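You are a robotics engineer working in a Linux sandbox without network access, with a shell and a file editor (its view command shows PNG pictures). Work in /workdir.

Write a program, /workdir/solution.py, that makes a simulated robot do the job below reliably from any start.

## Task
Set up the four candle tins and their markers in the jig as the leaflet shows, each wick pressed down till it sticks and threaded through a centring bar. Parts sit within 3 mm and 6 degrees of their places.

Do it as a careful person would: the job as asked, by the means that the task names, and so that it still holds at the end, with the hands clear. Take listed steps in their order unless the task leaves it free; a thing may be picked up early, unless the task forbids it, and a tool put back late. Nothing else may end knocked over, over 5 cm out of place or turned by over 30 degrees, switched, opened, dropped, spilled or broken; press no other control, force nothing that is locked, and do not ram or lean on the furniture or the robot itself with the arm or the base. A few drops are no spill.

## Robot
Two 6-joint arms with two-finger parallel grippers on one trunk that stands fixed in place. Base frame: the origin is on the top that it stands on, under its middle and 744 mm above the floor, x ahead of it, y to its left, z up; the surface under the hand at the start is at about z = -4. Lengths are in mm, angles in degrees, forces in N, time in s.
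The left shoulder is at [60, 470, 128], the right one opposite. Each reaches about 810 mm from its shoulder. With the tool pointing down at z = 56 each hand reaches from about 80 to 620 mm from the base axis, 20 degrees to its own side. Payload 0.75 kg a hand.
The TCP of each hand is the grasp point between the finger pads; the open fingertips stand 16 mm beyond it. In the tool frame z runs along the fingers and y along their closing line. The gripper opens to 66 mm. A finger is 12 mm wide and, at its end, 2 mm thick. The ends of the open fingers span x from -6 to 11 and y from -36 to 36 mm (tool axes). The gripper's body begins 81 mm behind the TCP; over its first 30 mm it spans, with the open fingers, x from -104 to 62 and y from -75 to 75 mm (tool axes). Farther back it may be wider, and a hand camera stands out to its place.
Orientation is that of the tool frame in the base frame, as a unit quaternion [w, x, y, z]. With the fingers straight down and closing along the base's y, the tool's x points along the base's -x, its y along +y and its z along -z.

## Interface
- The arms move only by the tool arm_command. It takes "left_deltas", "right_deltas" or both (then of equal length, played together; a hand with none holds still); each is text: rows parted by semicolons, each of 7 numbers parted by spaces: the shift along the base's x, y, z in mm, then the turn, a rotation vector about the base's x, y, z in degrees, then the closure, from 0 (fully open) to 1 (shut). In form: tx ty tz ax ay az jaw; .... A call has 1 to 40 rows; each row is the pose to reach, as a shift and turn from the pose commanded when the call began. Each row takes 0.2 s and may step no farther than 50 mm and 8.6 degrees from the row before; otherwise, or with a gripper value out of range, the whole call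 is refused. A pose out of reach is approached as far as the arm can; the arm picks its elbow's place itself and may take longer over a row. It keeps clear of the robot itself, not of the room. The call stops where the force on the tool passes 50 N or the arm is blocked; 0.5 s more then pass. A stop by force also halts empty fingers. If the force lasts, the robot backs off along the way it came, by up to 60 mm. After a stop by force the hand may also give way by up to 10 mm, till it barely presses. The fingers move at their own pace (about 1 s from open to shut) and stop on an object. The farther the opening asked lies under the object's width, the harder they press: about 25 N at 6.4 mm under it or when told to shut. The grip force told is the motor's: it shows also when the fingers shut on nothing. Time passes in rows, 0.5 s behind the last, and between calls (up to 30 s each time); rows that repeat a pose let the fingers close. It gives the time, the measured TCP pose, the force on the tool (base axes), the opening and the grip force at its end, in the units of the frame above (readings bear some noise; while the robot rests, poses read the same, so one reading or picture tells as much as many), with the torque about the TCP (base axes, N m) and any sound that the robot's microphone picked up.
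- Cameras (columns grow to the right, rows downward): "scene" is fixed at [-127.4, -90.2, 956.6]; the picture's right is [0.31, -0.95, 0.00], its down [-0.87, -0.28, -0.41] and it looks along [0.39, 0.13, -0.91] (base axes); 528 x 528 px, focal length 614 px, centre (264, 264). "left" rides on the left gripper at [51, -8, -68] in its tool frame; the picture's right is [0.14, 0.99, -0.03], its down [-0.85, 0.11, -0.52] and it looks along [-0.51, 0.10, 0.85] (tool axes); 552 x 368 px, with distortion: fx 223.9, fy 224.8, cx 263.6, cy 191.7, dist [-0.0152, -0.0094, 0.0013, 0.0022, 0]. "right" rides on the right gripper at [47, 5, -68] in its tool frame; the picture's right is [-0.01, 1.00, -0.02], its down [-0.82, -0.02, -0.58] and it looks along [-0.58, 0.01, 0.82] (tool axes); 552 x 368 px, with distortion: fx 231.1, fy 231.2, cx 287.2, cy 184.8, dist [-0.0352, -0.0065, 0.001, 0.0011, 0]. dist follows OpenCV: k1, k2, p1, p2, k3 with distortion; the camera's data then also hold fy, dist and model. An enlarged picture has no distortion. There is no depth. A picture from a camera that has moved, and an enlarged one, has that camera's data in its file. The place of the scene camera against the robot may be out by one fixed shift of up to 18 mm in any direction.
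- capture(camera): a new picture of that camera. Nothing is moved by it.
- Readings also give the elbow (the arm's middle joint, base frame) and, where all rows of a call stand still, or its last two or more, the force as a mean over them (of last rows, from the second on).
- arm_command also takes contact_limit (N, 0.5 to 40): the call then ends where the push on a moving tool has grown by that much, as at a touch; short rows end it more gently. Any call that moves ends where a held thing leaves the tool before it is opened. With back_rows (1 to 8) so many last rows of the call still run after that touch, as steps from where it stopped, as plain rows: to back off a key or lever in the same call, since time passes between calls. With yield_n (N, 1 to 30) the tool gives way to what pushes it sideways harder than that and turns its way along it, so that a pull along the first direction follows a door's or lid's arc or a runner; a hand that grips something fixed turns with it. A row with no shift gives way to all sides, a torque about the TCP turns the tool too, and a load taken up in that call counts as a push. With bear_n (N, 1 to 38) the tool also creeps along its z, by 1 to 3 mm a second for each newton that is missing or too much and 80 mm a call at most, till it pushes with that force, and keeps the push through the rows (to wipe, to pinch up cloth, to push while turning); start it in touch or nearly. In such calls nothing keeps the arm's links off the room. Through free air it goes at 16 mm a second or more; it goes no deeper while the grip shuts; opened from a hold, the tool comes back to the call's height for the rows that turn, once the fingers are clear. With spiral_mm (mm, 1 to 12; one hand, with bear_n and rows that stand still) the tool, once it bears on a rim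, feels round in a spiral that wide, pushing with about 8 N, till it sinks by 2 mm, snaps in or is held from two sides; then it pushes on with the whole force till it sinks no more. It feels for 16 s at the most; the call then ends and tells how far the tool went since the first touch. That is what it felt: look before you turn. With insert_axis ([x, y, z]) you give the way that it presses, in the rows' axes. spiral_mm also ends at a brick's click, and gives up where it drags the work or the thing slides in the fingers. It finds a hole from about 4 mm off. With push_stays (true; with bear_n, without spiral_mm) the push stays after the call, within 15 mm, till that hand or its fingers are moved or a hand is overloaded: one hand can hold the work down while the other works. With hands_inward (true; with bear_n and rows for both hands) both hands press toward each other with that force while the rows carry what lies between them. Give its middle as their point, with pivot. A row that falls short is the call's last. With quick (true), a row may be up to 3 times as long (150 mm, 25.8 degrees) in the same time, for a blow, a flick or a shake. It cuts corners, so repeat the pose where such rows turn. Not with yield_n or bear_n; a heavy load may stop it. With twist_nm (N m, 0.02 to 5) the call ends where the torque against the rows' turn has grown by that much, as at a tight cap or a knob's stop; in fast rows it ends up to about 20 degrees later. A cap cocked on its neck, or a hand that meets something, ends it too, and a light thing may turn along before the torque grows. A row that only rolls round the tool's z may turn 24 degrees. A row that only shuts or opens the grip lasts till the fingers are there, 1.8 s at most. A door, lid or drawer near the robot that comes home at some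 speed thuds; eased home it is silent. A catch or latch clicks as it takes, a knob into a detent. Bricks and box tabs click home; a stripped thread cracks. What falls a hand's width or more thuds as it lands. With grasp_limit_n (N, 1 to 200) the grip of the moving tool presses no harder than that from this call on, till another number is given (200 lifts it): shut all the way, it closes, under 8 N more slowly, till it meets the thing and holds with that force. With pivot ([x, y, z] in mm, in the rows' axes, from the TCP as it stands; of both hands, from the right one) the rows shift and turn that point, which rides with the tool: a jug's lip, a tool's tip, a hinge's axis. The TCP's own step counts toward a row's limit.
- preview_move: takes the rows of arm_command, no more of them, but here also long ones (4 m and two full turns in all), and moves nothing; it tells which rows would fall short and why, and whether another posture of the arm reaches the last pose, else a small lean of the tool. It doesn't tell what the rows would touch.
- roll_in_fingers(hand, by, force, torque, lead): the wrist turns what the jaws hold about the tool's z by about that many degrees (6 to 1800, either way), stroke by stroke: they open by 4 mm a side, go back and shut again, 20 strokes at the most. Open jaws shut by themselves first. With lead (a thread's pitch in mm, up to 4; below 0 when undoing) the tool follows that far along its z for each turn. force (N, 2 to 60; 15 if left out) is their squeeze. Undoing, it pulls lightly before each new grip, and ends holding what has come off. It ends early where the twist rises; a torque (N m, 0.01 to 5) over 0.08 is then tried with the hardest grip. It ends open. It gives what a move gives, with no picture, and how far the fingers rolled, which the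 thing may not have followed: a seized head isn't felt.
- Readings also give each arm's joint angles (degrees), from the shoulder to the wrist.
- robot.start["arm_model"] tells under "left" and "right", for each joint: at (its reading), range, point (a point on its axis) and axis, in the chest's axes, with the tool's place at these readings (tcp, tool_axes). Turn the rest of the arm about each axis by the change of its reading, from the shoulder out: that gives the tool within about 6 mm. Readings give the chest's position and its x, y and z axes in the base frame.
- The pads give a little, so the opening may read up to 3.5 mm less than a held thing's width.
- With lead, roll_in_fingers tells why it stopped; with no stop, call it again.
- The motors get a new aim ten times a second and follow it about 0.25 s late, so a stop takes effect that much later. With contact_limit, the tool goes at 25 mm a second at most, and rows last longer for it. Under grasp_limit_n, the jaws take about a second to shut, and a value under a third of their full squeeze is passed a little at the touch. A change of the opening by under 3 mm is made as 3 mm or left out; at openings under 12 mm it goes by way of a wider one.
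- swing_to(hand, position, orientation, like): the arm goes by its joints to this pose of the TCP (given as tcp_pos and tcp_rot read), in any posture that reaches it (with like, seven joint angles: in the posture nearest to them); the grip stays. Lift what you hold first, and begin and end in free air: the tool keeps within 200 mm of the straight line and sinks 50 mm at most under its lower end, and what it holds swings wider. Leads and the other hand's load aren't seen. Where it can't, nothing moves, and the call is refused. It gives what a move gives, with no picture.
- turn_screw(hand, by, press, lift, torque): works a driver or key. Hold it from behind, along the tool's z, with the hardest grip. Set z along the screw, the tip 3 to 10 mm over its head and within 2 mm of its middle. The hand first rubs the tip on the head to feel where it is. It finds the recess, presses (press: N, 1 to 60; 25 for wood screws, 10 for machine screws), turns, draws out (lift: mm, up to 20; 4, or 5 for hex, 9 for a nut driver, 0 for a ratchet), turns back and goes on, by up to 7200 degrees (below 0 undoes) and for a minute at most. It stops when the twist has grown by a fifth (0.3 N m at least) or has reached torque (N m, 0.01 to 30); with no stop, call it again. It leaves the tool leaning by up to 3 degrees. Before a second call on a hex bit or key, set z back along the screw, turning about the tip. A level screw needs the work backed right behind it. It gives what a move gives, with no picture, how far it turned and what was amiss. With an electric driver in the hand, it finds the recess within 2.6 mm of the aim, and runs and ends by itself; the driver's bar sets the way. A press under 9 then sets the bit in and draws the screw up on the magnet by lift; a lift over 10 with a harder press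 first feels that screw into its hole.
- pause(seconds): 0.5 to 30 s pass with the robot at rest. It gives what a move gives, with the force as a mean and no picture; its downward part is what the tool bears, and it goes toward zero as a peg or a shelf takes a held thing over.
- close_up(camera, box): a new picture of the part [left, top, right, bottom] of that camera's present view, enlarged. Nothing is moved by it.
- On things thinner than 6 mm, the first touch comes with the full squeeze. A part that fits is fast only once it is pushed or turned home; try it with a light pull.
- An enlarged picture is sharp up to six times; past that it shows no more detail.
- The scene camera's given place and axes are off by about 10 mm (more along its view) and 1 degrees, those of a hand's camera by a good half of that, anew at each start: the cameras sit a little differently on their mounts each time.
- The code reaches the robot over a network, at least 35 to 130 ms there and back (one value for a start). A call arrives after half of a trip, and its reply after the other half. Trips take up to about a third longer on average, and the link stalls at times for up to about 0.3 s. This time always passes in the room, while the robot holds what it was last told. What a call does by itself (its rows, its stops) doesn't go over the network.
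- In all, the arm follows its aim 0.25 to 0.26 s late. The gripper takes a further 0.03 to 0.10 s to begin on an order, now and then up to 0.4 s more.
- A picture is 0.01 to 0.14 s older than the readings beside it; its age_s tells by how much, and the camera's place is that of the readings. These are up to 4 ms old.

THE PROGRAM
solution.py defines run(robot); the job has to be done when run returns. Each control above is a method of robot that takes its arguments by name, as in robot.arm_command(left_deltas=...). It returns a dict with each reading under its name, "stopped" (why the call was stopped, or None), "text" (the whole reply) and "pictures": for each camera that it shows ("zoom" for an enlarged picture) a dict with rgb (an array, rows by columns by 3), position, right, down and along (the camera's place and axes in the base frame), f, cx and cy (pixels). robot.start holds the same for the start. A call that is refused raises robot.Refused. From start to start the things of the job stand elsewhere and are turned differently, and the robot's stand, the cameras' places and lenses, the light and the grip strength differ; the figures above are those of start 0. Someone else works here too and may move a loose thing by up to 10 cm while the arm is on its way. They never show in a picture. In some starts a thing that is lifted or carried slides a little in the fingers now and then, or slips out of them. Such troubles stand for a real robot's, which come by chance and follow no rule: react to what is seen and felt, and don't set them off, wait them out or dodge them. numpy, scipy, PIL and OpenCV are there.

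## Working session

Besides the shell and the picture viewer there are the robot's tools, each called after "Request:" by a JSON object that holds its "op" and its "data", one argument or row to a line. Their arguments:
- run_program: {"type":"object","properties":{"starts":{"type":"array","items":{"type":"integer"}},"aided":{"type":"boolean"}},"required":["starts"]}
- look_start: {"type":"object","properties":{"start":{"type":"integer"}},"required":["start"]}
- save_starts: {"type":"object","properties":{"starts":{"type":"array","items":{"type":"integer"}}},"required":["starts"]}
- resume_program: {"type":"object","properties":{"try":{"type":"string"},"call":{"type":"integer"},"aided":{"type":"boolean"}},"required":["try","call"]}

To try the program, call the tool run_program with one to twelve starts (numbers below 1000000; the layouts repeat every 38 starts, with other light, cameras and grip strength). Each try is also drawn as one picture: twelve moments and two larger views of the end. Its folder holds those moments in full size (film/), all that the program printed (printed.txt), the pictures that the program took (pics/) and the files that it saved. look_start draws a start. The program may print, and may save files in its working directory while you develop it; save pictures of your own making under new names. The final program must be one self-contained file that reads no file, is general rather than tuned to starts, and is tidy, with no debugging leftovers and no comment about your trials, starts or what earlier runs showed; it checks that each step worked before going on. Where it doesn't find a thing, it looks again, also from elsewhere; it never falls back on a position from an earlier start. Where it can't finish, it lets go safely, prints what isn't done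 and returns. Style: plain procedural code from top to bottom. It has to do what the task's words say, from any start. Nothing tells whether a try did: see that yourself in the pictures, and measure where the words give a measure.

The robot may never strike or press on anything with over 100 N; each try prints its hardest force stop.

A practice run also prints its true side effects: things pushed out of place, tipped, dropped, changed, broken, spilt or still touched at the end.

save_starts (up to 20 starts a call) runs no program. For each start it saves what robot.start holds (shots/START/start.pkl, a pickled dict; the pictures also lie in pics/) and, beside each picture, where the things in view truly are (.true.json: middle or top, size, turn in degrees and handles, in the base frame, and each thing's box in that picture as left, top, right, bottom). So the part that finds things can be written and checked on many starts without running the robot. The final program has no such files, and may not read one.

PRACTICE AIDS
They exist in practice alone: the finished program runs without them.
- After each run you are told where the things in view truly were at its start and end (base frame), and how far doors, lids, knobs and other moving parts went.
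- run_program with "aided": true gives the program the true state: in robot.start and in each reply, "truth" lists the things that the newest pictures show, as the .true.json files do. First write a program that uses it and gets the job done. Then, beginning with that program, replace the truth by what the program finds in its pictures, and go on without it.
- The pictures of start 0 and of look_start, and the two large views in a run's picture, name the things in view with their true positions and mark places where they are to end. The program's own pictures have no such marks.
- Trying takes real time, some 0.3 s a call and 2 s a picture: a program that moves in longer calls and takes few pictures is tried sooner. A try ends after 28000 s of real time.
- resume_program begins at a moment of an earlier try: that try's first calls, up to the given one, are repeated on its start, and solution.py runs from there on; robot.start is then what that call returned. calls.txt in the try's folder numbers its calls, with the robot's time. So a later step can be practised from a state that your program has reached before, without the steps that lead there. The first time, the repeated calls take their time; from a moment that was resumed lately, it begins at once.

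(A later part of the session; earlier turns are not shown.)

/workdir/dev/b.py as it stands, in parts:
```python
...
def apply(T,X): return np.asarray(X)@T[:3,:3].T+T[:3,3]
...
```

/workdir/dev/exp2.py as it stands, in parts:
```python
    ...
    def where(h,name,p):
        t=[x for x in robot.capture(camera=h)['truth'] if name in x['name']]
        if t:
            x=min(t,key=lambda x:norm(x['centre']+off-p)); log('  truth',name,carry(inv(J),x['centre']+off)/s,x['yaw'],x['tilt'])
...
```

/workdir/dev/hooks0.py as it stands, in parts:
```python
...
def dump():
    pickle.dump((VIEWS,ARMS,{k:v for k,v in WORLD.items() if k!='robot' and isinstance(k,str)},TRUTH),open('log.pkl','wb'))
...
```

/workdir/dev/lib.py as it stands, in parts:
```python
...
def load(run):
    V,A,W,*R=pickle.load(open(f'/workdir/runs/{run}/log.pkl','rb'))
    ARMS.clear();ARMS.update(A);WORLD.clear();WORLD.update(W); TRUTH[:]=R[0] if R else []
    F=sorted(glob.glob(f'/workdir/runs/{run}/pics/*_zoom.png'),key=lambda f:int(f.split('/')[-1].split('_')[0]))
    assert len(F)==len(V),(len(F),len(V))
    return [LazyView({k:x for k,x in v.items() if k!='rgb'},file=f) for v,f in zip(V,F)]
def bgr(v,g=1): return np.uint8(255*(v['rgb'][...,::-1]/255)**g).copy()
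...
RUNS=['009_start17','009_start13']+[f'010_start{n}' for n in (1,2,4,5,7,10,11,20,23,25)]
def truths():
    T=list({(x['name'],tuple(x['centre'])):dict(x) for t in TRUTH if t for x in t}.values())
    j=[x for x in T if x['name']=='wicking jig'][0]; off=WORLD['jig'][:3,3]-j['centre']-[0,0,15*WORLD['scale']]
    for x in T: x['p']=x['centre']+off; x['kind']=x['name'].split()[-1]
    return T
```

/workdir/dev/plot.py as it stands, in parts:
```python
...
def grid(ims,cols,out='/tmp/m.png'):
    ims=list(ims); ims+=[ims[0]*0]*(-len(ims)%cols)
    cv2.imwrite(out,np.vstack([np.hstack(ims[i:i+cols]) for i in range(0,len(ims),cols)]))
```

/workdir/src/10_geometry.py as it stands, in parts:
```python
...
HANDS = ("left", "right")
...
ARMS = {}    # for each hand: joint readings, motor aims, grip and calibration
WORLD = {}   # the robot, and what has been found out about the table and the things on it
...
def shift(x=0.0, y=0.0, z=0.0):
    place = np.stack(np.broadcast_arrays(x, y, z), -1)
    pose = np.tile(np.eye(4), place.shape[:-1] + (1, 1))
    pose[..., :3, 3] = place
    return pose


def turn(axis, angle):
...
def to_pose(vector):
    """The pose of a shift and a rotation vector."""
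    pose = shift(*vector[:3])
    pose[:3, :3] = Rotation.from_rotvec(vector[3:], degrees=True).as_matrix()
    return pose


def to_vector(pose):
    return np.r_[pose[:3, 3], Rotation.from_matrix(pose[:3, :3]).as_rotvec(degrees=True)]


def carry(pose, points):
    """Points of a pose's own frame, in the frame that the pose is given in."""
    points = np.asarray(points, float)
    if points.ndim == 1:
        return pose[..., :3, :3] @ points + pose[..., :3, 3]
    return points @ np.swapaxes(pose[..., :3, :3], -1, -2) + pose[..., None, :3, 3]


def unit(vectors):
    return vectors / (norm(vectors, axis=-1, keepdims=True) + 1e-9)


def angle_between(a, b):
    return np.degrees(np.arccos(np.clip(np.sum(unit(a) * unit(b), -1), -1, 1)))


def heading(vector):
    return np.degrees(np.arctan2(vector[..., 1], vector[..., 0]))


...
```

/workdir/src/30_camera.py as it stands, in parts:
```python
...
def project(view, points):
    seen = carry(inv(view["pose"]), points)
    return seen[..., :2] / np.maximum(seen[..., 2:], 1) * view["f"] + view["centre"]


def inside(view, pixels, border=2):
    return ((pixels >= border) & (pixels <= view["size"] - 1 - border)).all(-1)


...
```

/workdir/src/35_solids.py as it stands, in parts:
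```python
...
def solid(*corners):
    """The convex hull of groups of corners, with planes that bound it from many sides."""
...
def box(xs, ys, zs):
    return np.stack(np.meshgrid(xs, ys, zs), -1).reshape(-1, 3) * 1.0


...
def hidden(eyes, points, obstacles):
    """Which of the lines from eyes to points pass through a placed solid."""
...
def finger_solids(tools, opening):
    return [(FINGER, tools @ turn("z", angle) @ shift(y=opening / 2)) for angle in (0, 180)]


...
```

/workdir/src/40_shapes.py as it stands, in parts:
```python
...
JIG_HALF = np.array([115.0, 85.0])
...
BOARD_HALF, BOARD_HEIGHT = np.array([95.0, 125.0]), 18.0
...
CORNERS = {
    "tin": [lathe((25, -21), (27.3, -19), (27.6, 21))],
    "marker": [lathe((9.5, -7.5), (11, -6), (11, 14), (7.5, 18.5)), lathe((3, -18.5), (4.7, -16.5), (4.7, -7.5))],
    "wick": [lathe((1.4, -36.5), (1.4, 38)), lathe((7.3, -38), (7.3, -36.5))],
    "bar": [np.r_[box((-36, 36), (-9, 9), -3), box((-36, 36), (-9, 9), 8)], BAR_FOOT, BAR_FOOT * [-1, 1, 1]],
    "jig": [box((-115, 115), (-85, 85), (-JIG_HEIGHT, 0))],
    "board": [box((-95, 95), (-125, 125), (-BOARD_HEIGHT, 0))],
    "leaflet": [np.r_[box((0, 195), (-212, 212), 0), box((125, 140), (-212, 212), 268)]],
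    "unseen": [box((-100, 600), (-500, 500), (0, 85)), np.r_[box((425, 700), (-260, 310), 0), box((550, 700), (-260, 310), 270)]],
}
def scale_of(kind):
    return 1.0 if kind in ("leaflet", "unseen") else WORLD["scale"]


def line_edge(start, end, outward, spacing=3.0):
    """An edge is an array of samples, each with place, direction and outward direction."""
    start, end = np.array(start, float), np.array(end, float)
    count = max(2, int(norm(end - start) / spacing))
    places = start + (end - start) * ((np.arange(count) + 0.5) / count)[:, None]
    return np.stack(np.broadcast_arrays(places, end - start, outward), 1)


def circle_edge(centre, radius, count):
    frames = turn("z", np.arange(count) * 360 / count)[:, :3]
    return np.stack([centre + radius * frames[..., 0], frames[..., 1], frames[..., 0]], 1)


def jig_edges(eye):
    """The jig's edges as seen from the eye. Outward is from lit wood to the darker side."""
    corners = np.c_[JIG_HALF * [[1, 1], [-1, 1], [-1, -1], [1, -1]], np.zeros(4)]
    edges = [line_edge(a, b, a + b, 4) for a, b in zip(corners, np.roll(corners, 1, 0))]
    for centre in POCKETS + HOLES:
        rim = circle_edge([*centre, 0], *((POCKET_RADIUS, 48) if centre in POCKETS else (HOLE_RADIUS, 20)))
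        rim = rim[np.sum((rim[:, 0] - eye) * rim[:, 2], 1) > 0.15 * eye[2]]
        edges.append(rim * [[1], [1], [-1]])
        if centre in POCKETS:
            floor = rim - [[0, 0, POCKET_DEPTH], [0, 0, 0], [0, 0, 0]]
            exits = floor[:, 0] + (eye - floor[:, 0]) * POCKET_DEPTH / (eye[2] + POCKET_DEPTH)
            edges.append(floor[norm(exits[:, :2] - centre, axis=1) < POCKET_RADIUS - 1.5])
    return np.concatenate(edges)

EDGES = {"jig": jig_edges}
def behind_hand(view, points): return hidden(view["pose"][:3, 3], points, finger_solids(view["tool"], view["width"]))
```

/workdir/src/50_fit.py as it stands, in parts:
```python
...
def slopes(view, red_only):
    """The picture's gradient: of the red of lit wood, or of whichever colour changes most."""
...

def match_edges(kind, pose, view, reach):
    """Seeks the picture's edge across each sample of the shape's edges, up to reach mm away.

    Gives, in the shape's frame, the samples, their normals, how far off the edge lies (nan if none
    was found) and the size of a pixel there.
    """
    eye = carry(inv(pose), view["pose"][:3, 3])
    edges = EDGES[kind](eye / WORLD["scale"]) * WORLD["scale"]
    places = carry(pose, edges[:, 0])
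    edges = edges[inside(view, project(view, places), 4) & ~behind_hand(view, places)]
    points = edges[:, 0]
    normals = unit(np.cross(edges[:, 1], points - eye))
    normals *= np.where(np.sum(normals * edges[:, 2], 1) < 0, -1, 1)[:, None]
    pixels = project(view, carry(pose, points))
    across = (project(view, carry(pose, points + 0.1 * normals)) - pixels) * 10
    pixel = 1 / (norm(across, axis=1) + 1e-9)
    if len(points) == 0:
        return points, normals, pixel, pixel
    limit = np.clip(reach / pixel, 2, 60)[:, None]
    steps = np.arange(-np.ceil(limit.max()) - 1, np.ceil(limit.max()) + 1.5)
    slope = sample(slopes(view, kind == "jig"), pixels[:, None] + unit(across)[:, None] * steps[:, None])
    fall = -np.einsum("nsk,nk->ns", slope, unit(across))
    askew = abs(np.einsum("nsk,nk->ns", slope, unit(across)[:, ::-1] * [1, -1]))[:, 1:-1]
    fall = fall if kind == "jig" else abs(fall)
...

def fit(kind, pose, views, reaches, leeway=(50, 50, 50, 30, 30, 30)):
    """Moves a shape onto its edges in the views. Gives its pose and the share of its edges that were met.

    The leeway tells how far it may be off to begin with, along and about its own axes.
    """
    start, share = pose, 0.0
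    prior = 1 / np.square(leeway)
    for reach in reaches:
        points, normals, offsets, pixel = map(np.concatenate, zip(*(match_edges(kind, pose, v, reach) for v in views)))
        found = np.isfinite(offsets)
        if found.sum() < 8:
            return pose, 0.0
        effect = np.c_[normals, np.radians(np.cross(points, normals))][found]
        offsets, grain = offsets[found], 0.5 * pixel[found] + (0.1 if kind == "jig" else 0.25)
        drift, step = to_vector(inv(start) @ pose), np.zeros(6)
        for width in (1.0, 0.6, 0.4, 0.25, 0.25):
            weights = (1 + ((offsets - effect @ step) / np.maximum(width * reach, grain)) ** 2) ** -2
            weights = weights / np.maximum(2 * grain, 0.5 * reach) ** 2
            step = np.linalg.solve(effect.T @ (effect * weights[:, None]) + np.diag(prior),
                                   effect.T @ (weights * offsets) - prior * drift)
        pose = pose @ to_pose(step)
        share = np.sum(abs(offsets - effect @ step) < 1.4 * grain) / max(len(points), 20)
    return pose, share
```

View /tmp/m.png

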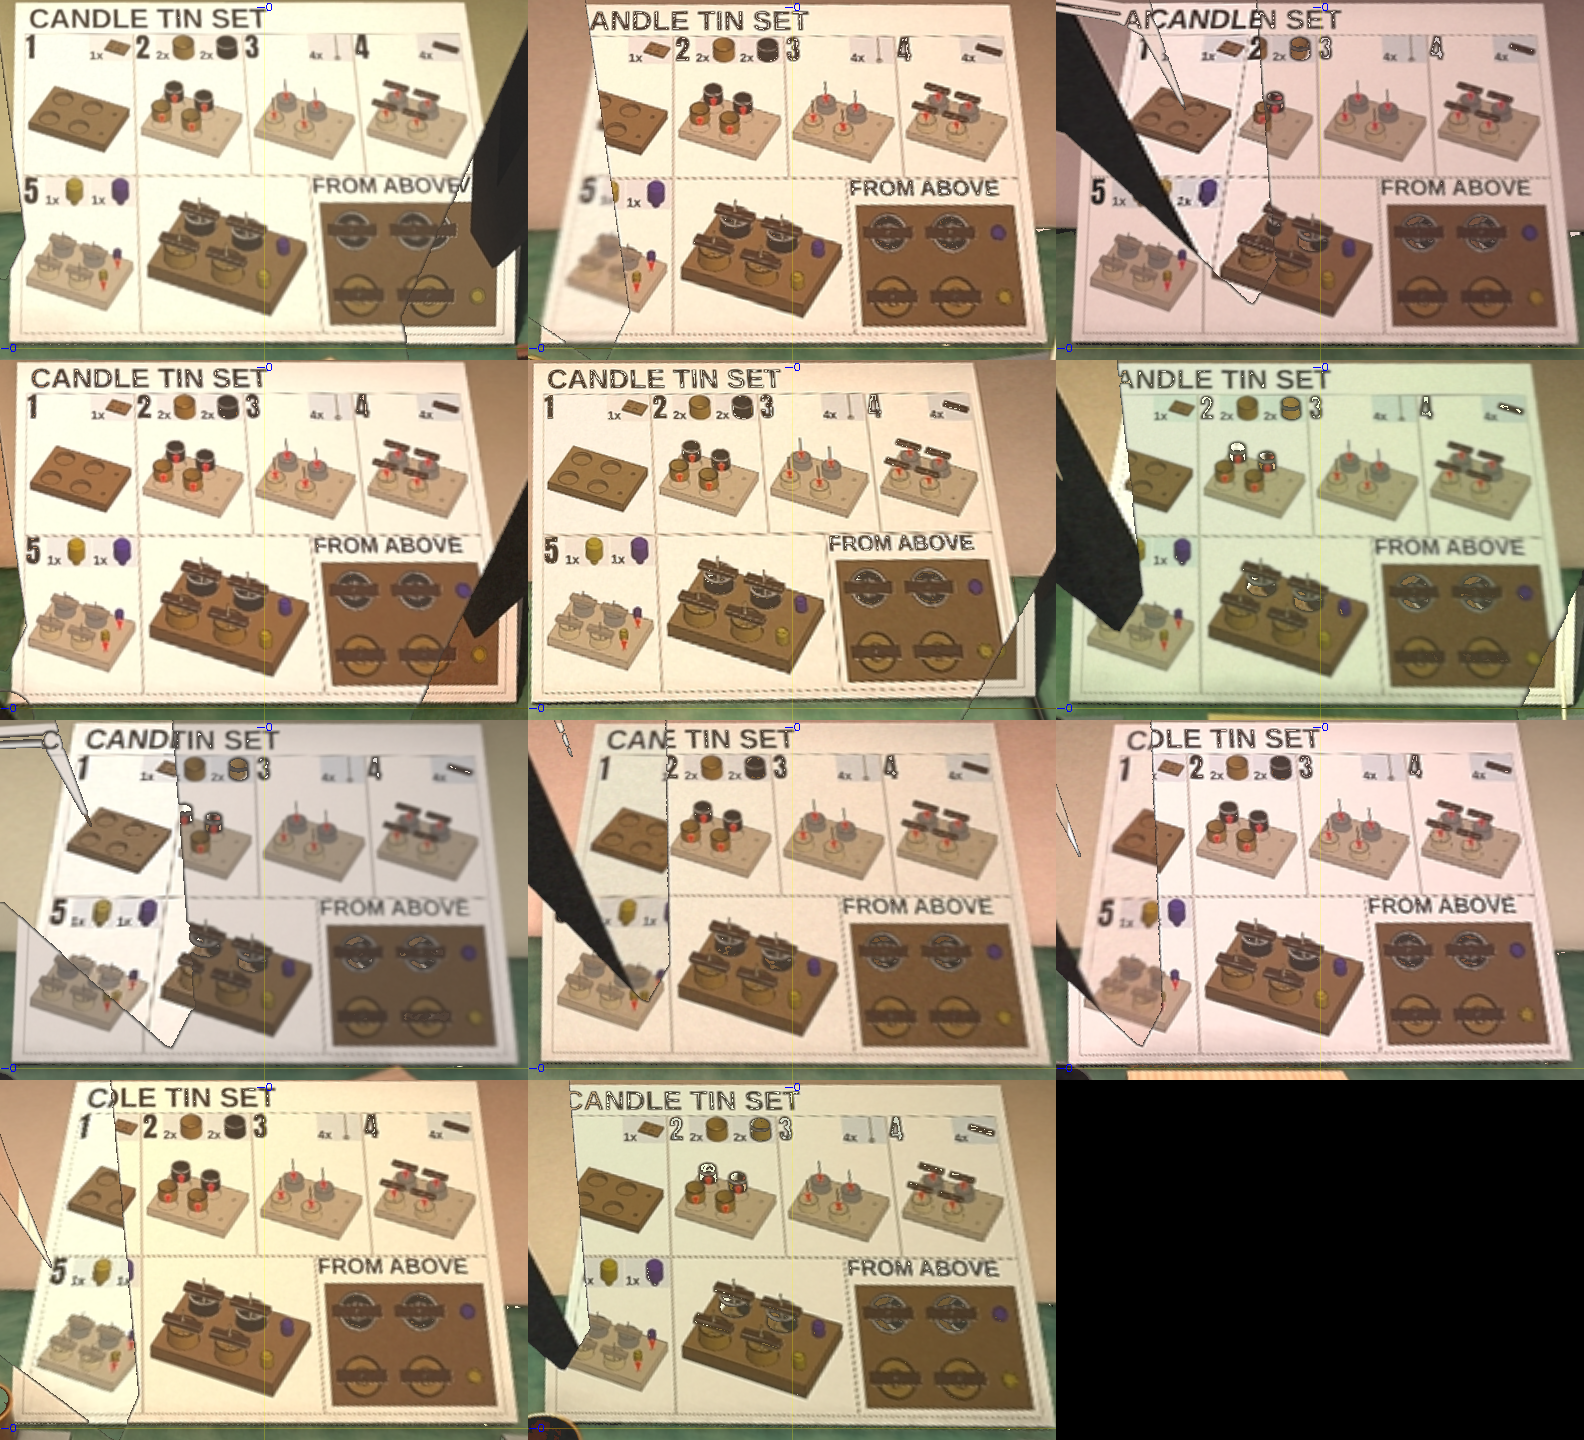

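```bash
cd /workdir
python3 - <<'E'
p='/workdir/src/40_shapes.py'; s=open(p).read()
s=s[:s.index('EDGES = {')]
s=s.replace('box((0, 195), (-212, 212), 0), box((125, 140), (-212, 212), 268)','box((0, 193), (-210, 210), 0), box(141, (-210, 210), 265)')
s=s.replace('box((425, 700), (-260, 310), 0), box((550, 700), (-260, 310), 270)','box((420, 700), (-280, 380), 0), box((560, 700), (-280, 380), 270)')
a=s.index('def circle_edge')
s=s[:a]+'''def ring_edge(corners, spacing=3.0):
    corners = np.array(corners, float)
    return np.concatenate([line_edge(a, b, a + b - 2 * corners.mean(0), spacing)
                           for a, b in zip(corners, np.roll(corners, 1, 0))])


def rectangle(half, z=0.0):
    return np.c_[np.array(half) * [[1, 1], [-1, 1], [-1, -1], [1, -1]], np.full(4, z)]


'''+s[a:]
s=s.replace('''    corners = np.c_[JIG_HALF * [[1, 1], [-1, 1], [-1, -1], [1, -1]], np.zeros(4)]
    edges = [line_edge(a, b, a + b, 4) for a, b in zip(corners, np.roll(corners, 1, 0))]
''','''    edges = [ring_edge(rectangle(JIG_HALF), 4)]
''')
s+='''
def flank_edges(eye, radius, low, high, spacing=3.0):
    """The two outlines of a cylinder round the z axis."""
    angle = np.degrees(np.arccos(radius / max(norm(eye[:2]), radius)))
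    ways = turn("z", heading(eye) + np.array([angle, -angle]))[:, :3, 0]
    spacing /= max(norm(unit(eye)[:2]), 0.1)
    return np.concatenate([line_edge(radius * way + [0, 0, low], radius * way + [0, 0, high], way, spacing) for way in ways])


def far_half(eye, edge):
    return edge[np.sum((edge[:, 0] - eye) * edge[:, 2], 1) > 0]


def end_edge(eye, radius, z, count, facing):
    """What shows of the circle that ends a cylinder, where that end faces up (1) or down (-1)."""
    edge = circle_edge([0, 0, z], radius, count)
    return edge if (eye[2] - z) * facing > 0 else far_half(eye, edge)


def seen_through(eye, edge, radius, z):
    """Which samples of an edge are seen through a circle round the z axis."""
    rays = eye - edge[:, 0]
    part = (z - edge[:, 0, 2]) / (rays[:, 2] + 1e-9)
    return (part > 0) & (norm(edge[:, 0, :2] + rays[:, :2] * part[:, None], axis=1) < radius)


def tin_edges(eye):
    floor = np.r_[circle_edge([0, 0, -19.5], 26, 20), circle_edge([0, 0, -19.5], 11, 16)]
    face = circle_edge([0, 0, 21], 25.6, 40) if eye[2] > 0 else circle_edge([0, 0, -21], 25, 40)
    return np.r_[flank_edges(eye, 27.3, -19, 18), end_edge(eye, 27.6, 20.3, 48, 1), end_edge(eye, 27.3, -19, 48, -1),
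                 face, floor[seen_through(eye, floor, 24.5, 21)]]


def marker_edges(eye):
    peg = np.r_[flank_edges(eye, 4.7, -16.5, -8, 1.5), far_half(eye, circle_edge([0, 0, -18.5], 3, 8))]
    peg = peg[~seen_through(eye, peg, 11.5, -6)]
    shoulder = far_half(eye, circle_edge([0, 0, 14], 11, 28))
    shoulder = shoulder[np.sum((eye - shoulder[:, 0]) * (shoulder[:, 2] + [0, 0, 0.78]), 1) > 0]
    return np.r_[flank_edges(eye, 11, -6, 14, 2), end_edge(eye, 7.5, 18.5, 24, 1), end_edge(eye, 11, -6, 32, -1), shoulder, peg]


def wick_edges(eye):
    return np.r_[flank_edges(eye, 1.4, -31, 38), end_edge(eye, 7.3, -36.5, 24, 1), far_half(eye, circle_edge([0, 0, 37.7], 1.3, 12))]


def block_edges(corners, spacing):
    """The twelve edges of a block, from the four corners of its bottom and the four of its top."""
    low, high = corners[[0, 1, 3, 2]], corners[[4, 5, 7, 6]]
    edges = np.concatenate([ring_edge(low, spacing), ring_edge(high, spacing)] + [line_edge(a, b, a, spacing) for a, b in zip(low, high)])
    edges[:, 2] = (edges[:, 0] - corners.mean(0)) / np.ptp(corners, axis=0)
    return edges


BAR_EDGES = np.concatenate([block_edges(corners, 3.5) for corners in CORNERS["bar"]])
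BAR_EDGES = BAR_EDGES[(BAR_EDGES[:, 0, 2] != -3) | (BAR_EDGES[:, 2, 2] < 0)]
BAR_PIECES = [(solid(corners), shift()) for corners in CORNERS["bar"]]


def bar_edges(eye):
    hole = circle_edge([0, 0, 8.01], 2.4, 10) if eye[2] > 0 else circle_edge([0, 0, -3.01], 5.8, 14)
    edges = np.r_[BAR_EDGES, hole] if abs(unit(eye)[2]) > 0.25 else BAR_EDGES
    return edges[~hidden(eye, edges[:, 0] + 0.2 * edges[:, 2], BAR_PIECES)]


def board_edges(eye):
    return ring_edge(rectangle(BOARD_HALF), 8)


def leaflet_edges(eye):
    return ring_edge([[0, -210, 1], [0, 210, 1], [141, 210, 265], [141, -210, 265]], 12)


EDGES = {"jig": jig_edges, "tin": tin_edges, "marker": marker_edges, "wick": wick_edges, "bar": bar_edges,
         "board": board_edges, "leaflet": leaflet_edges}


'''
open(p,'w').write(s)

p='/workdir/src/50_fit.py'; s=open(p).read()
a=s.index('def match_edges')
s=s[:a]+'''def behind_hand(view, points):
    return hidden(view["pose"][:3, 3], points, finger_solids(view["tool"], view["width"]))


def seen_edges(kind, pose, view, screens):
    """The samples of a shape's edges that a view shows, past the fingers and the solids in screens.

    Gives their places and normals in the shape's frame, and the picture's step for a mm along each normal.
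    """
    eye = carry(inv(pose), view["pose"][:3, 3])
    edges = EDGES[kind](eye / scale_of(kind)) * scale_of(kind)
    if screens is not None:
        places = carry(pose, edges[:, 0])
        edges = edges[inside(view, project(view, places), 4) & ~behind_hand(view, places)
                      & ~hidden(view["pose"][:3, 3], places + 3 * unit(view["pose"][:3, 3] - places), screens)]
    points = edges[:, 0]
    normals = unit(np.cross(edges[:, 1], points - eye))
    normals *= np.where(np.sum(normals * edges[:, 2], 1) < 0, -1, 1)[:, None]
    return points, normals, np.diff(project(view, carry(pose, [points, points + 0.1 * normals])), axis=0)[0] * 10


'''+s[a:]
a=s.index('    eye = carry(inv(pose), view["pose"][:3, 3])\n    edges = EDGES[kind](eye / WORLD'); b=s.index('    pixel = 1 / (norm(across')
s=s[:a]+'''    points, normals, across = seen_edges(kind, pose, view, screens)
    pixels = project(view, carry(pose, points))
'''+s[b:]
s=s.replace('def match_edges(kind, pose, view, reach)','def match_edges(kind, pose, view, reach, screens)')
s=s.replace('leeway=(50, 50, 50, 30, 30, 30)):','leeway=(50, 50, 50, 30, 30, 30), screens=()):')
s=s.replace('''        points, normals, offsets, pixel = map(np.concatenate, zip(*(match_edges(kind, pose, v, reach) for v in views)))
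''','''        matches = [match_edges(kind, pose, view, reach, screens) for view in views]
        points, normals, offsets, pixel = map(np.concatenate, zip(*matches))
''')
s+='''def covered(view):
    """Where the picture shows the hand's own fingers, or is at its border."""
    if "covered" not in view:
        pixels = np.stack(np.meshgrid(*[np.arange(1.5, size, 4) for size in view["size"]]), -1)
        rays = np.c_[(pixels.reshape(-1, 2) - view["centre"]) / view["f"], np.ones(pixels.size // 2)]
        mask = np.uint8(behind_hand(view, carry(view["pose"], 500 * rays))).reshape(pixels.shape[:2])
        mask = cv2.resize(cv2.dilate(mask, None), tuple(view["size"]), interpolation=cv2.INTER_NEAREST)
        view["covered"] = np.pad(mask[1:-1, 1:-1], 1, constant_values=1) > 0
    return view["covered"]


def edge_distances(view):
    """For eight directions, how many quarter pixels away the nearest edge of that direction is. 255 is unknown."""
    if "distances" not in view:
        slope = slopes(view, False)
        edges = cv2.Canny(*np.int16(np.moveaxis(slope, -1, 0) * 10000), 180, 360, L2gradient=True) > 0
        maps = [cv2.distanceTransform(np.uint8(~edges | ((heading(slope) - 22.5 * (way - 1)) % 180 > 45)), cv2.DIST_L2, 3)
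                for way in range(8)]
        view["distances"] = np.uint8(np.where(covered(view), 255, np.minimum(np.array(maps), 63.5) * 4))
    return view["distances"]


def agreement(kind, pose, moves, views, tolerance, screens=None, stride=1):
    """For each small move of a shape, how many more of its edge samples lie near edges of the views than not."""
    total = np.zeros(len(moves))
    for view in views:
        points, _, across = (values[::stride] for values in seen_edges(kind, pose, view, screens))
        if len(points):
            worth = np.maximum(1 - (np.arange(256) / 4 / (1 + tolerance * norm(across, axis=1).mean())) ** 2, 0) - 0.45
            worth[255] = 0
            pixels = np.clip(project(view, carry(pose @ moves, points)) + 0.5, 0, view["size"] - 1).astype(int)
            ways = np.round(heading(across) / 22.5).astype(int) % 8
            total += worth[edge_distances(view)[ways, pixels[..., 1], pixels[..., 0]]].sum(1)
    return total


def track(kind, pose, views, leeway, screens=()):
    """Finds a shape near a pose, by trying ever smaller moves. Gives its pose and the share of its edges met."""
    leeway, start = np.array(leeway, float), pose
    for part in (1, 0.7, 0.5, 0.35, 0.25, 0.15):
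        moves = to_pose(np.r_[np.zeros((1, 6)), WORLD["dice"].normal(0, 0.6 * part * leeway, (250, 6))])
        drift = np.sum((to_vector(inv(start) @ pose @ moves) / leeway) ** 2, 1)
        merit = agreement(kind, pose, moves, views, max(0.8, 0.9 * part * leeway[:3].max()), screens)
        pose = pose @ moves[np.argmax(merit - 0.3 * drift)]
    return fit(kind, pose, views, np.array([1.3, 1, 0.8]) * max(1, leeway[:3].max() / 6), leeway, screens)


def search(kind, views, poses, moves, leeway, screens=(), tries=8):
    """Tries a shape in each of the poses with each shift, and follows up the best. Gives pose, share and merit."""
    rough = []
    for pose in poses:
        merit = agreement(kind, pose, inv(pose) @ moves @ pose, views, 1.2 * leeway[0], stride=2)
        rough.append((merit.max(), moves[merit.argmax()] @ pose))
    rough.sort(key=lambda result: -result[0])
    fine = [track(kind, pose, views, leeway, screens) for _, pose in rough[:tries]]
    return max(((pose, share, agreement(kind, pose, shift([0]), views, 0.2 * leeway[0], screens)[0]) for pose, share in fine),
               key=lambda result: result[2])


'''
open(p,'w').write(s)
p='/workdir/src/10_geometry.py'; s=open(p).read()
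s=s.replace('''    pose = shift(*vector[:3])
    pose[:3, :3] = Rotation.from_rotvec(vector[3:], degrees=True).as_matrix()''','''    pose = shift(*vector.T[:3])
    pose[..., :3, :3] = Rotation.from_rotvec(vector[..., 3:], degrees=True).as_matrix()''')
s=s.replace('np.r_[pose[:3, 3], Rotation.from_matrix(pose[:3, :3]).as_rotvec(degrees=True)]','np.concatenate([pose[..., :3, 3], Rotation.from_matrix(pose[..., :3, :3]).as_rotvec(degrees=True)], -1)')
open(p,'w').write(s)
E
cat > src/75_find.py <<'E'
# ---------------------------------------------------------------- finding the parts

def attitudes(kind):
    """Orientations spread over all the ways in which a part may lie."""
    if kind == "bar":
        poses = [turn("z", yaw) @ turn("y", pitch) @ turn("x", roll) for yaw in range(0, 180, 12)
                 for pitch in (-26, -13, 0, 13, 26) for roll in (-90, -25, 0, 25, 90, 180)]
        return np.r_[poses, turn("z", np.arange(0, 360, 20)) @ turn("y", 90)]
    step = {"tin": 18, "marker": 22.5, "wick": 10}[kind]
    return np.concatenate([turn("z", np.linspace(0, 360, int(360 / step * np.sin(np.radians(tilt))) + 1, False)) @ turn("y", tilt)
                           for tilt in np.arange(0, 121 if kind == "wick" else 181, step)])


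def identify(kind, place, views, screens=()):
    """The pose of a part near a place, whichever way it lies, and the share of its edges that were met."""
    steps = np.arange(-12, 13, 4)
    moves = box(steps, steps, steps)
    moves = shift(*moves[norm(moves, axis=1) < 14].T)
    leeway = (4, 4, 4) + {"tin": (10, 10, 0.1), "marker": (12, 12, 0.1), "wick": (6, 6, 0.1), "bar": (14, 7, 7)}[kind]
    pose, _, _ = search(kind, views, shift(*place) @ attitudes(kind), moves, leeway, screens)
    twins = pose @ turn("x", np.array([0, 90, 180, 270] if kind == "bar" else [0, 180]))
    return search(kind, views, twins, moves[norm(moves[:, :3, 3], axis=1) < 7], leeway, screens)


E
cat > /tmp/a.py <<'E'
exec(open('dev/lib.py').read())
rng=np.random.default_rng(0); OUT={}
for r in RUNS[int(sys.argv[1])::2]:
    V=load(r); T=truths(); o=[]; t0=time.time(); OUT[r]=[]
    for x in T:
        vs=[v for v in V if v['tag']==('close',x['name'],x['centre'])]
        if not vs: continue
        P,sh,m=identify(x['kind'],x['p']+rng.uniform(-6,6,3),vs); e=P[:3,3]-x['p']; dt=angle_between(P[:3,2],np.array([0,0,1]))-x['tilt']
        OUT[r].append(dict(x,pose=P,share=sh,views=[v['n'] for v in vs]))
        o.append(f"{x['kind'][0]}{sh:.2f}/{norm(e):.1f}"+(f'!!{dt:.0f}({x["tilt"]})' if abs(dt)>3 else ''))
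        for v in vs:
            for k in ('rgb','distances',('slopes',False)): v.pop(k,0)
    print(r,round(time.time()-t0),*sorted(o),flush=True)
pickle.dump(OUT,open(f'dev/poses{sys.argv[1]}.pkl','wb'))
E
export OMP_NUM_THREADS=1 OPENBLAS_NUM_THREADS=1; python3 /tmp/a.py 0 & python3 /tmp/a.py 1; wait
```

```text
009_start17 24 b0.76/2.9 b0.83/1.5 b0.83/2.1 b0.85/3.4 m0.49/2.8!!4(0) m0.57/3.3 t0.62/3.1 t0.65/1.9 t0.71/1.6 t0.75/0.9!!180(0) w0.84/1.7 w0.87/2.2 w0.91/2.2 w0.95/2.4
009_start13 24 b0.82/2.1 b0.84/1.4 b0.87/0.9 b0.89/1.5 m0.57/0.6 m0.68/0.5 t0.71/0.7!!179(0) t0.76/0.2!!180(0) t0.77/0.8!!180(0) t0.82/0.7!!179(0) w0.72/1.9 w0.83/0.5 w0.89/1.0 w0.90/1.2
010_start1 24 b0.83/2.0 b0.86/1.3 b0.88/4.3 b0.93/4.7 m0.61/2.4 m0.65/3.0 t0.69/3.5 t0.71/2.6!!179(0) t0.72/3.4!!180(0) t0.77/1.7!!179(0) w0.88/2.7 w0.89/2.6 w0.90/2.8 w0.96/3.2
010_start2 24 b0.86/0.4 b0.91/0.4 b0.91/0.9 b0.93/1.0 m0.59/1.4 m0.60/1.4 t0.68/1.2 t0.74/0.7!!179(0) t0.75/0.1!!180(0) t0.75/1.5!!179(0) w0.86/0.9 w0.90/0.4 w0.90/0.7 w0.92/0.6
010_start4 25 b0.61/3.0 b0.70/3.7 b0.81/3.9 b0.94/2.6 m0.60/4.4 m0.66/3.7 t0.71/3.4 t0.72/4.2 t0.78/4.8 t0.79/3.2!!179(0) w0.64/3.7 w0.71/2.4 w0.84/2.5 w0.86/3.2
010_start5 26 b0.34/11.9!!103(0) b0.83/2.1 b0.87/2.5 b0.93/2.7 m0.60/2.3 m0.60/3.7 t0.63/2.3 t0.75/1.7!!179(0) t0.77/3.0!!180(0) t0.78/3.3!!180(0) w0.91/1.8 w0.92/0.9 w0.92/1.6 w0.95/1.7
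010_start7 24 b0.91/1.1 b0.93/1.2 b0.93/1.4 b0.94/0.7 m0.54/2.4 m0.54/2.4 t0.63/2.2!!180(0) t0.69/1.4!!180(0) t0.71/1.1!!179(0) t0.77/1.1!!180(0) w0.75/1.0 w0.88/0.8 w0.90/0.7 w0.91/1.4
010_start10 26 b0.82/1.5 b0.88/1.9 b0.89/1.3 b0.90/1.1 m0.58/0.6 m0.62/0.3 t0.72/1.2 t0.75/1.2!!179(0) t0.77/1.6!!179(0) t0.80/0.7!!180(0) w0.86/1.6 w0.89/1.7 w0.94/0.9 w0.94/2.0
010_start11 25 b0.91/0.9 b0.92/1.7 b0.93/0.8 b0.94/0.9 m0.59/2.1 m0.68/1.9 t0.69/1.1!!179(0) t0.70/2.0 t0.74/1.5!!180(0) t0.75/1.5!!180(0) w0.79/1.2 w0.81/1.7 w0.88/1.2 w0.88/1.3
010_start20 25 b0.77/1.0 b0.78/0.9 b0.87/0.2 b0.87/0.9 m0.61/0.7 m0.67/1.1 t0.71/0.8!!180(0) t0.74/1.3 t0.76/0.6!!180(0) t0.80/0.2!!180(0) w0.67/1.0 w0.90/1.0 w0.92/0.5 w0.93/0.6
010_start23 24 b0.81/1.6 b0.84/1.1 b0.85/0.5 b0.95/1.3 m0.54/1.7 m0.58/2.1 t0.68/1.6 t0.71/1.7!!179(0) t0.75/1.7!!180(0) t0.75/1.7!!180(0) w0.90/0.8 w0.90/0.8 w0.90/1.1 w0.92/0.9
010_start25 25 b0.84/3.2 b0.86/6.6 b0.89/6.2 b0.95/6.7 m0.61/4.2 m0.66/5.2 t0.68/3.5 t0.76/5.3!!179(0) t0.79/4.4!!180(0) t0.79/6.1!!179(0) w0.73/4.7 w0.83/3.4 w0.87/5.6 w0.94/3.3
```

```bash
cd /workdir && cp /tmp/a.py dev/t_ident.py && cat >> dev/lib.py <<'E'
def poses():
    O={}
    for k in (0,1): O.update(pickle.load(open(f'/workdir/dev/poses{k}.pkl','rb')))
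    return O
def overlay(v,kind,P,half=None,size=400,g=.7,screens=()):
    p,n,off,px=match_edges(kind,P,v,.8,screens); half=half or dict(tin=40,marker=22,wick=42,bar=42).get(kind,200)
    c=project(v,P[:3,3]); h=half*v['f']/carry(inv(v['pose']),P[:3,3])[2]; k=size/2/h
    im=cv2.warpAffine(bgr(v,g),np.array([[k,0,size/2-k*c[0]],[0,k,size/2-k*c[1]]]),(size,size),flags=cv2.INTER_CUBIC)
    for u,o in zip(project(v,carry(P,p)),off): cv2.circle(im,tuple(np.int32(((u-c)*k+size/2)*16)),20,(0,255,0) if abs(o)<.55 else (255,0,255),-1,cv2.LINE_AA,4)
    return im
E
cat > /tmp/a.py <<'E'
exec(open('dev/lib.py').read())
O=poses(); ims=[]
for r in RUNS:
    X=[x for x in O[r] if x['share']>.45]; a=np.array([x['pose'][:3,3] for x in X]); b=np.array([x['centre'] for x in X]); R=Rotation.align_vectors(a-a.mean(0),b-b.mean(0))[0]
    e=a-a.mean(0)-R.apply(b-b.mean(0)); print(r,R.as_rotvec(degrees=True),e.std(0),abs(e).max(0))
for r in RUNS[1:3]:
    V=load(r)
    for kind in ('tin','marker'):
        for x in [x for x in O[r] if x['kind']==kind][:2]:
            vs=[V[i] for i in x['views']]; P=x['pose']
            if P[2,2]<-.5: P,_=track(kind,P@turn('x',180),vs,(2,2,2,3,3,.1))
            ims+=[overlay(v,kind,P) for v in vs[:2]]
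grid(ims,4)
E
python3 /tmp/a.py
```

```text
009_start17 [0.03 0.19 0.44] [0.38 0.41 0.37] [0.86 0.84 0.78]
009_start13 [-0.04  0.07 -0.12] [0.36 0.34 0.34] [0.71 0.71 0.83]
010_start1 [ 0.15  0.13 -0.58] [0.26 0.35 0.47] [0.62 0.67 0.76]
010_start2 [ 0.03  0.31 -0.02] [0.36 0.31 0.41] [0.63 0.65 0.82]
010_start4 [-0.07  0.25  0.69] [0.48 0.46 0.56] [1.39 0.77 1.37]
010_start5 [ 0.03  0.18 -0.46] [0.27 0.38 0.38] [0.51 0.72 0.75]
010_start7 [0.2  0.21 0.16] [0.21 0.31 0.46] [0.39 0.5  1.09]
010_start10 [-0.01  0.09 -0.19] [0.27 0.27 0.38] [0.59 0.63 0.74]
010_start11 [ 0.03 -0.01  0.24] [0.41 0.47 0.49] [0.65 0.96 1.24]
010_start20 [-0.01  0.21 -0.08] [0.32 0.28 0.41] [0.74 0.52 0.84]
010_start23 [0.01 0.2  0.24] [0.28 0.28 0.5 ] [0.52 0.69 0.94]
010_start25 [ 0.07  0.23 -0.91] [0.27 0.32 0.32] [0.6  0.62 0.62]
```

View /tmp/m.png

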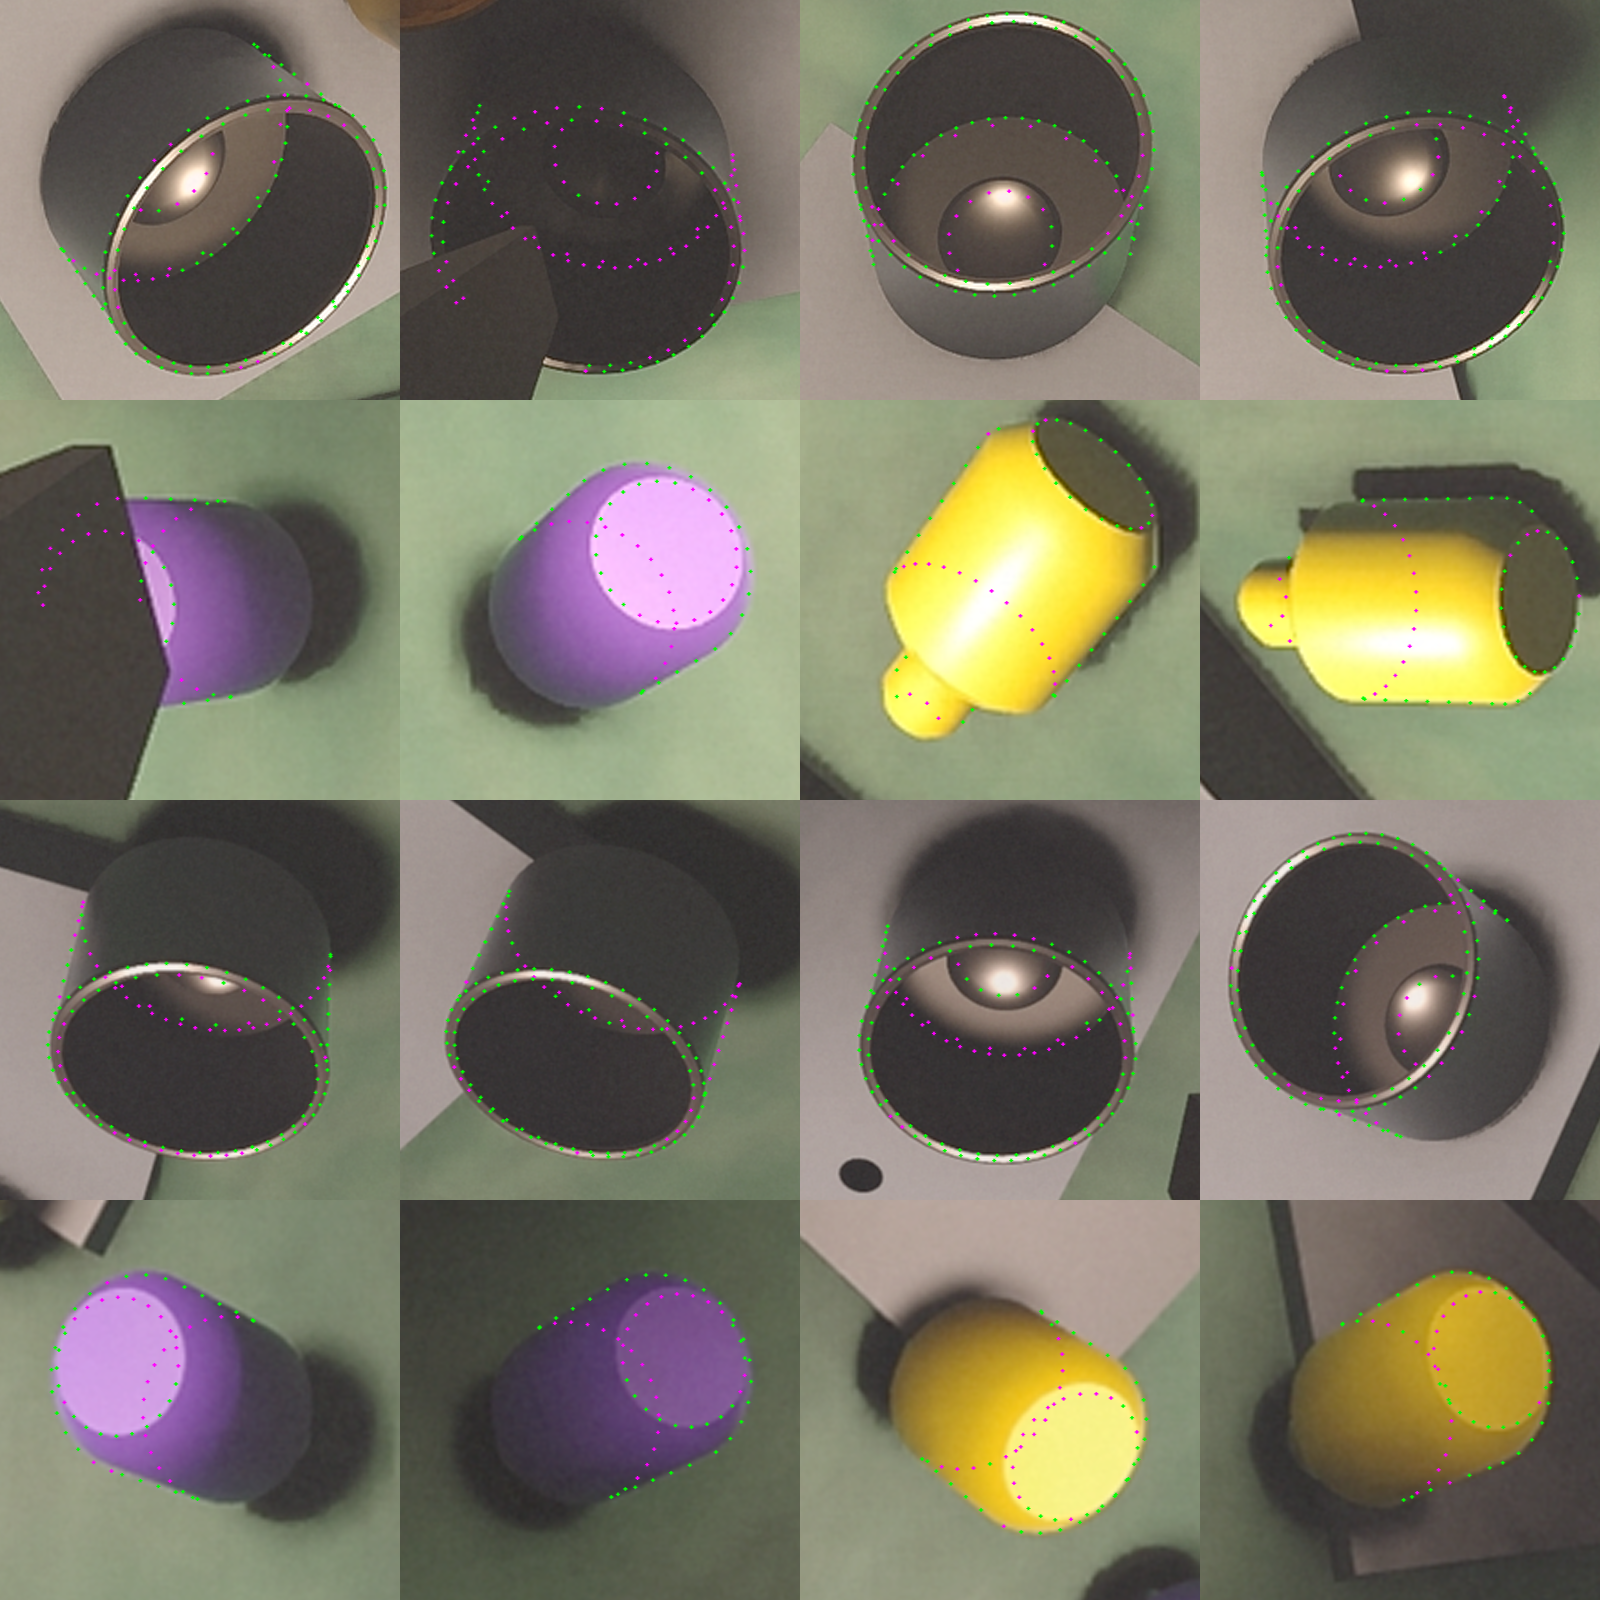

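```bash
cd /workdir && cat > /tmp/a.py <<'E'
exec(open('dev/lib.py').read())
ims=[]
for r in RUNS[:6]:
    V=load(r)
    for h in HANDS:
        tips=lambda v: project(v,carry(v['tool'],[[3.5,33,16],[3.5,-33,16]]))
        vs=[v for v in V[29:] if v['hand']==h and inside(v,tips(v),60).all()]
        v=max(vs,key=lambda v:v['f']); print(r,h,to_vector(ARMS[h]['lens_error']),ARMS[h]['offsets'],v['width'])
        im=bgr(v,.6)
        for c in tips(v):
            k=4*550/v['f']; o=cv2.warpAffine(im,np.array([[k,0,135-k*c[0]],[0,k,100-k*c[1]]]),(270,270))
            for b,P in finger_solids(v['tool'],v['width']):
                q=b['corners'][b['corners'][:,2]>-55]; u=(project(v,carry(P,q))-c)*k+[135,100]; cv2.polylines(o,[cv2.convexHull(np.int32(u))],True,(0,255,255))
            ims.append(o)
grid(ims,6)
E
python3 /tmp/a.py
```

```text
009_start17 left [-0.05 -2.05  4.67  0.03  0.45  0.3 ] [-0.49 -0.36  0.31  2.87  2.36 -3.78] 66.1
009_start17 right [ 0.77  5.55  4.32 -0.41 -0.09  0.01] [ 0.15  0.02 -0.22  0.77  1.09  2.5 ] 66.1
009_start13 left [-1.61  2.88  8.28 -0.06 -0.3  -0.25] [ 0.22  0.32 -0.45 -0.95  0.49 -1.87] 66.0
009_start13 right [-1.    3.01  3.41 -0.04  0.02  0.02] [ 0.76 -0.2  -0.12 -3.2   0.28 -0.31] 66.0
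010_start1 left [ -5.11  -3.16 -10.65   0.6    0.17   0.15] [-0.36  0.32 -0.32 -0.32 -0.94 -1.27] 66.0
010_start1 right [-3.    2.26 -4.58 -0.44  0.52  0.38] [-0.21  0.44  0.21 -1.01  1.13  0.61] 66.0
010_start2 left [-3.23 -0.73  0.27 -0.02 -0.19 -0.17] [-0.13  0.05 -0.04  0.36  0.22 -1.1 ] 66.0
010_start2 right [  0.29   3.03 -11.03   0.3    0.63   0.31] [-0.63  0.43 -0.18  1.89  0.7  -1.15] 66.0
010_start4 left [ 2.3  -1.48 11.55  0.04  0.26  0.19] [ 1.17  0.12  0.05 -1.13  0.68  0.9 ] 65.9
010_start4 right [ 3.14  0.85  6.48  0.4  -0.52 -0.39] [-0.63 -0.29 -0.33  4.23 -2.57  0.82] 65.9
010_start5 left [-4.87  0.38  0.63  0.3   0.12  0.08] [-0.51  0.07 -0.05  0.23 -1.93  0.22] 65.9
010_start5 right [0.45 0.69 4.62 0.7  0.16 0.05] [-1.12  0.16  0.18  2.09  0.44 -1.35] 65.9
```

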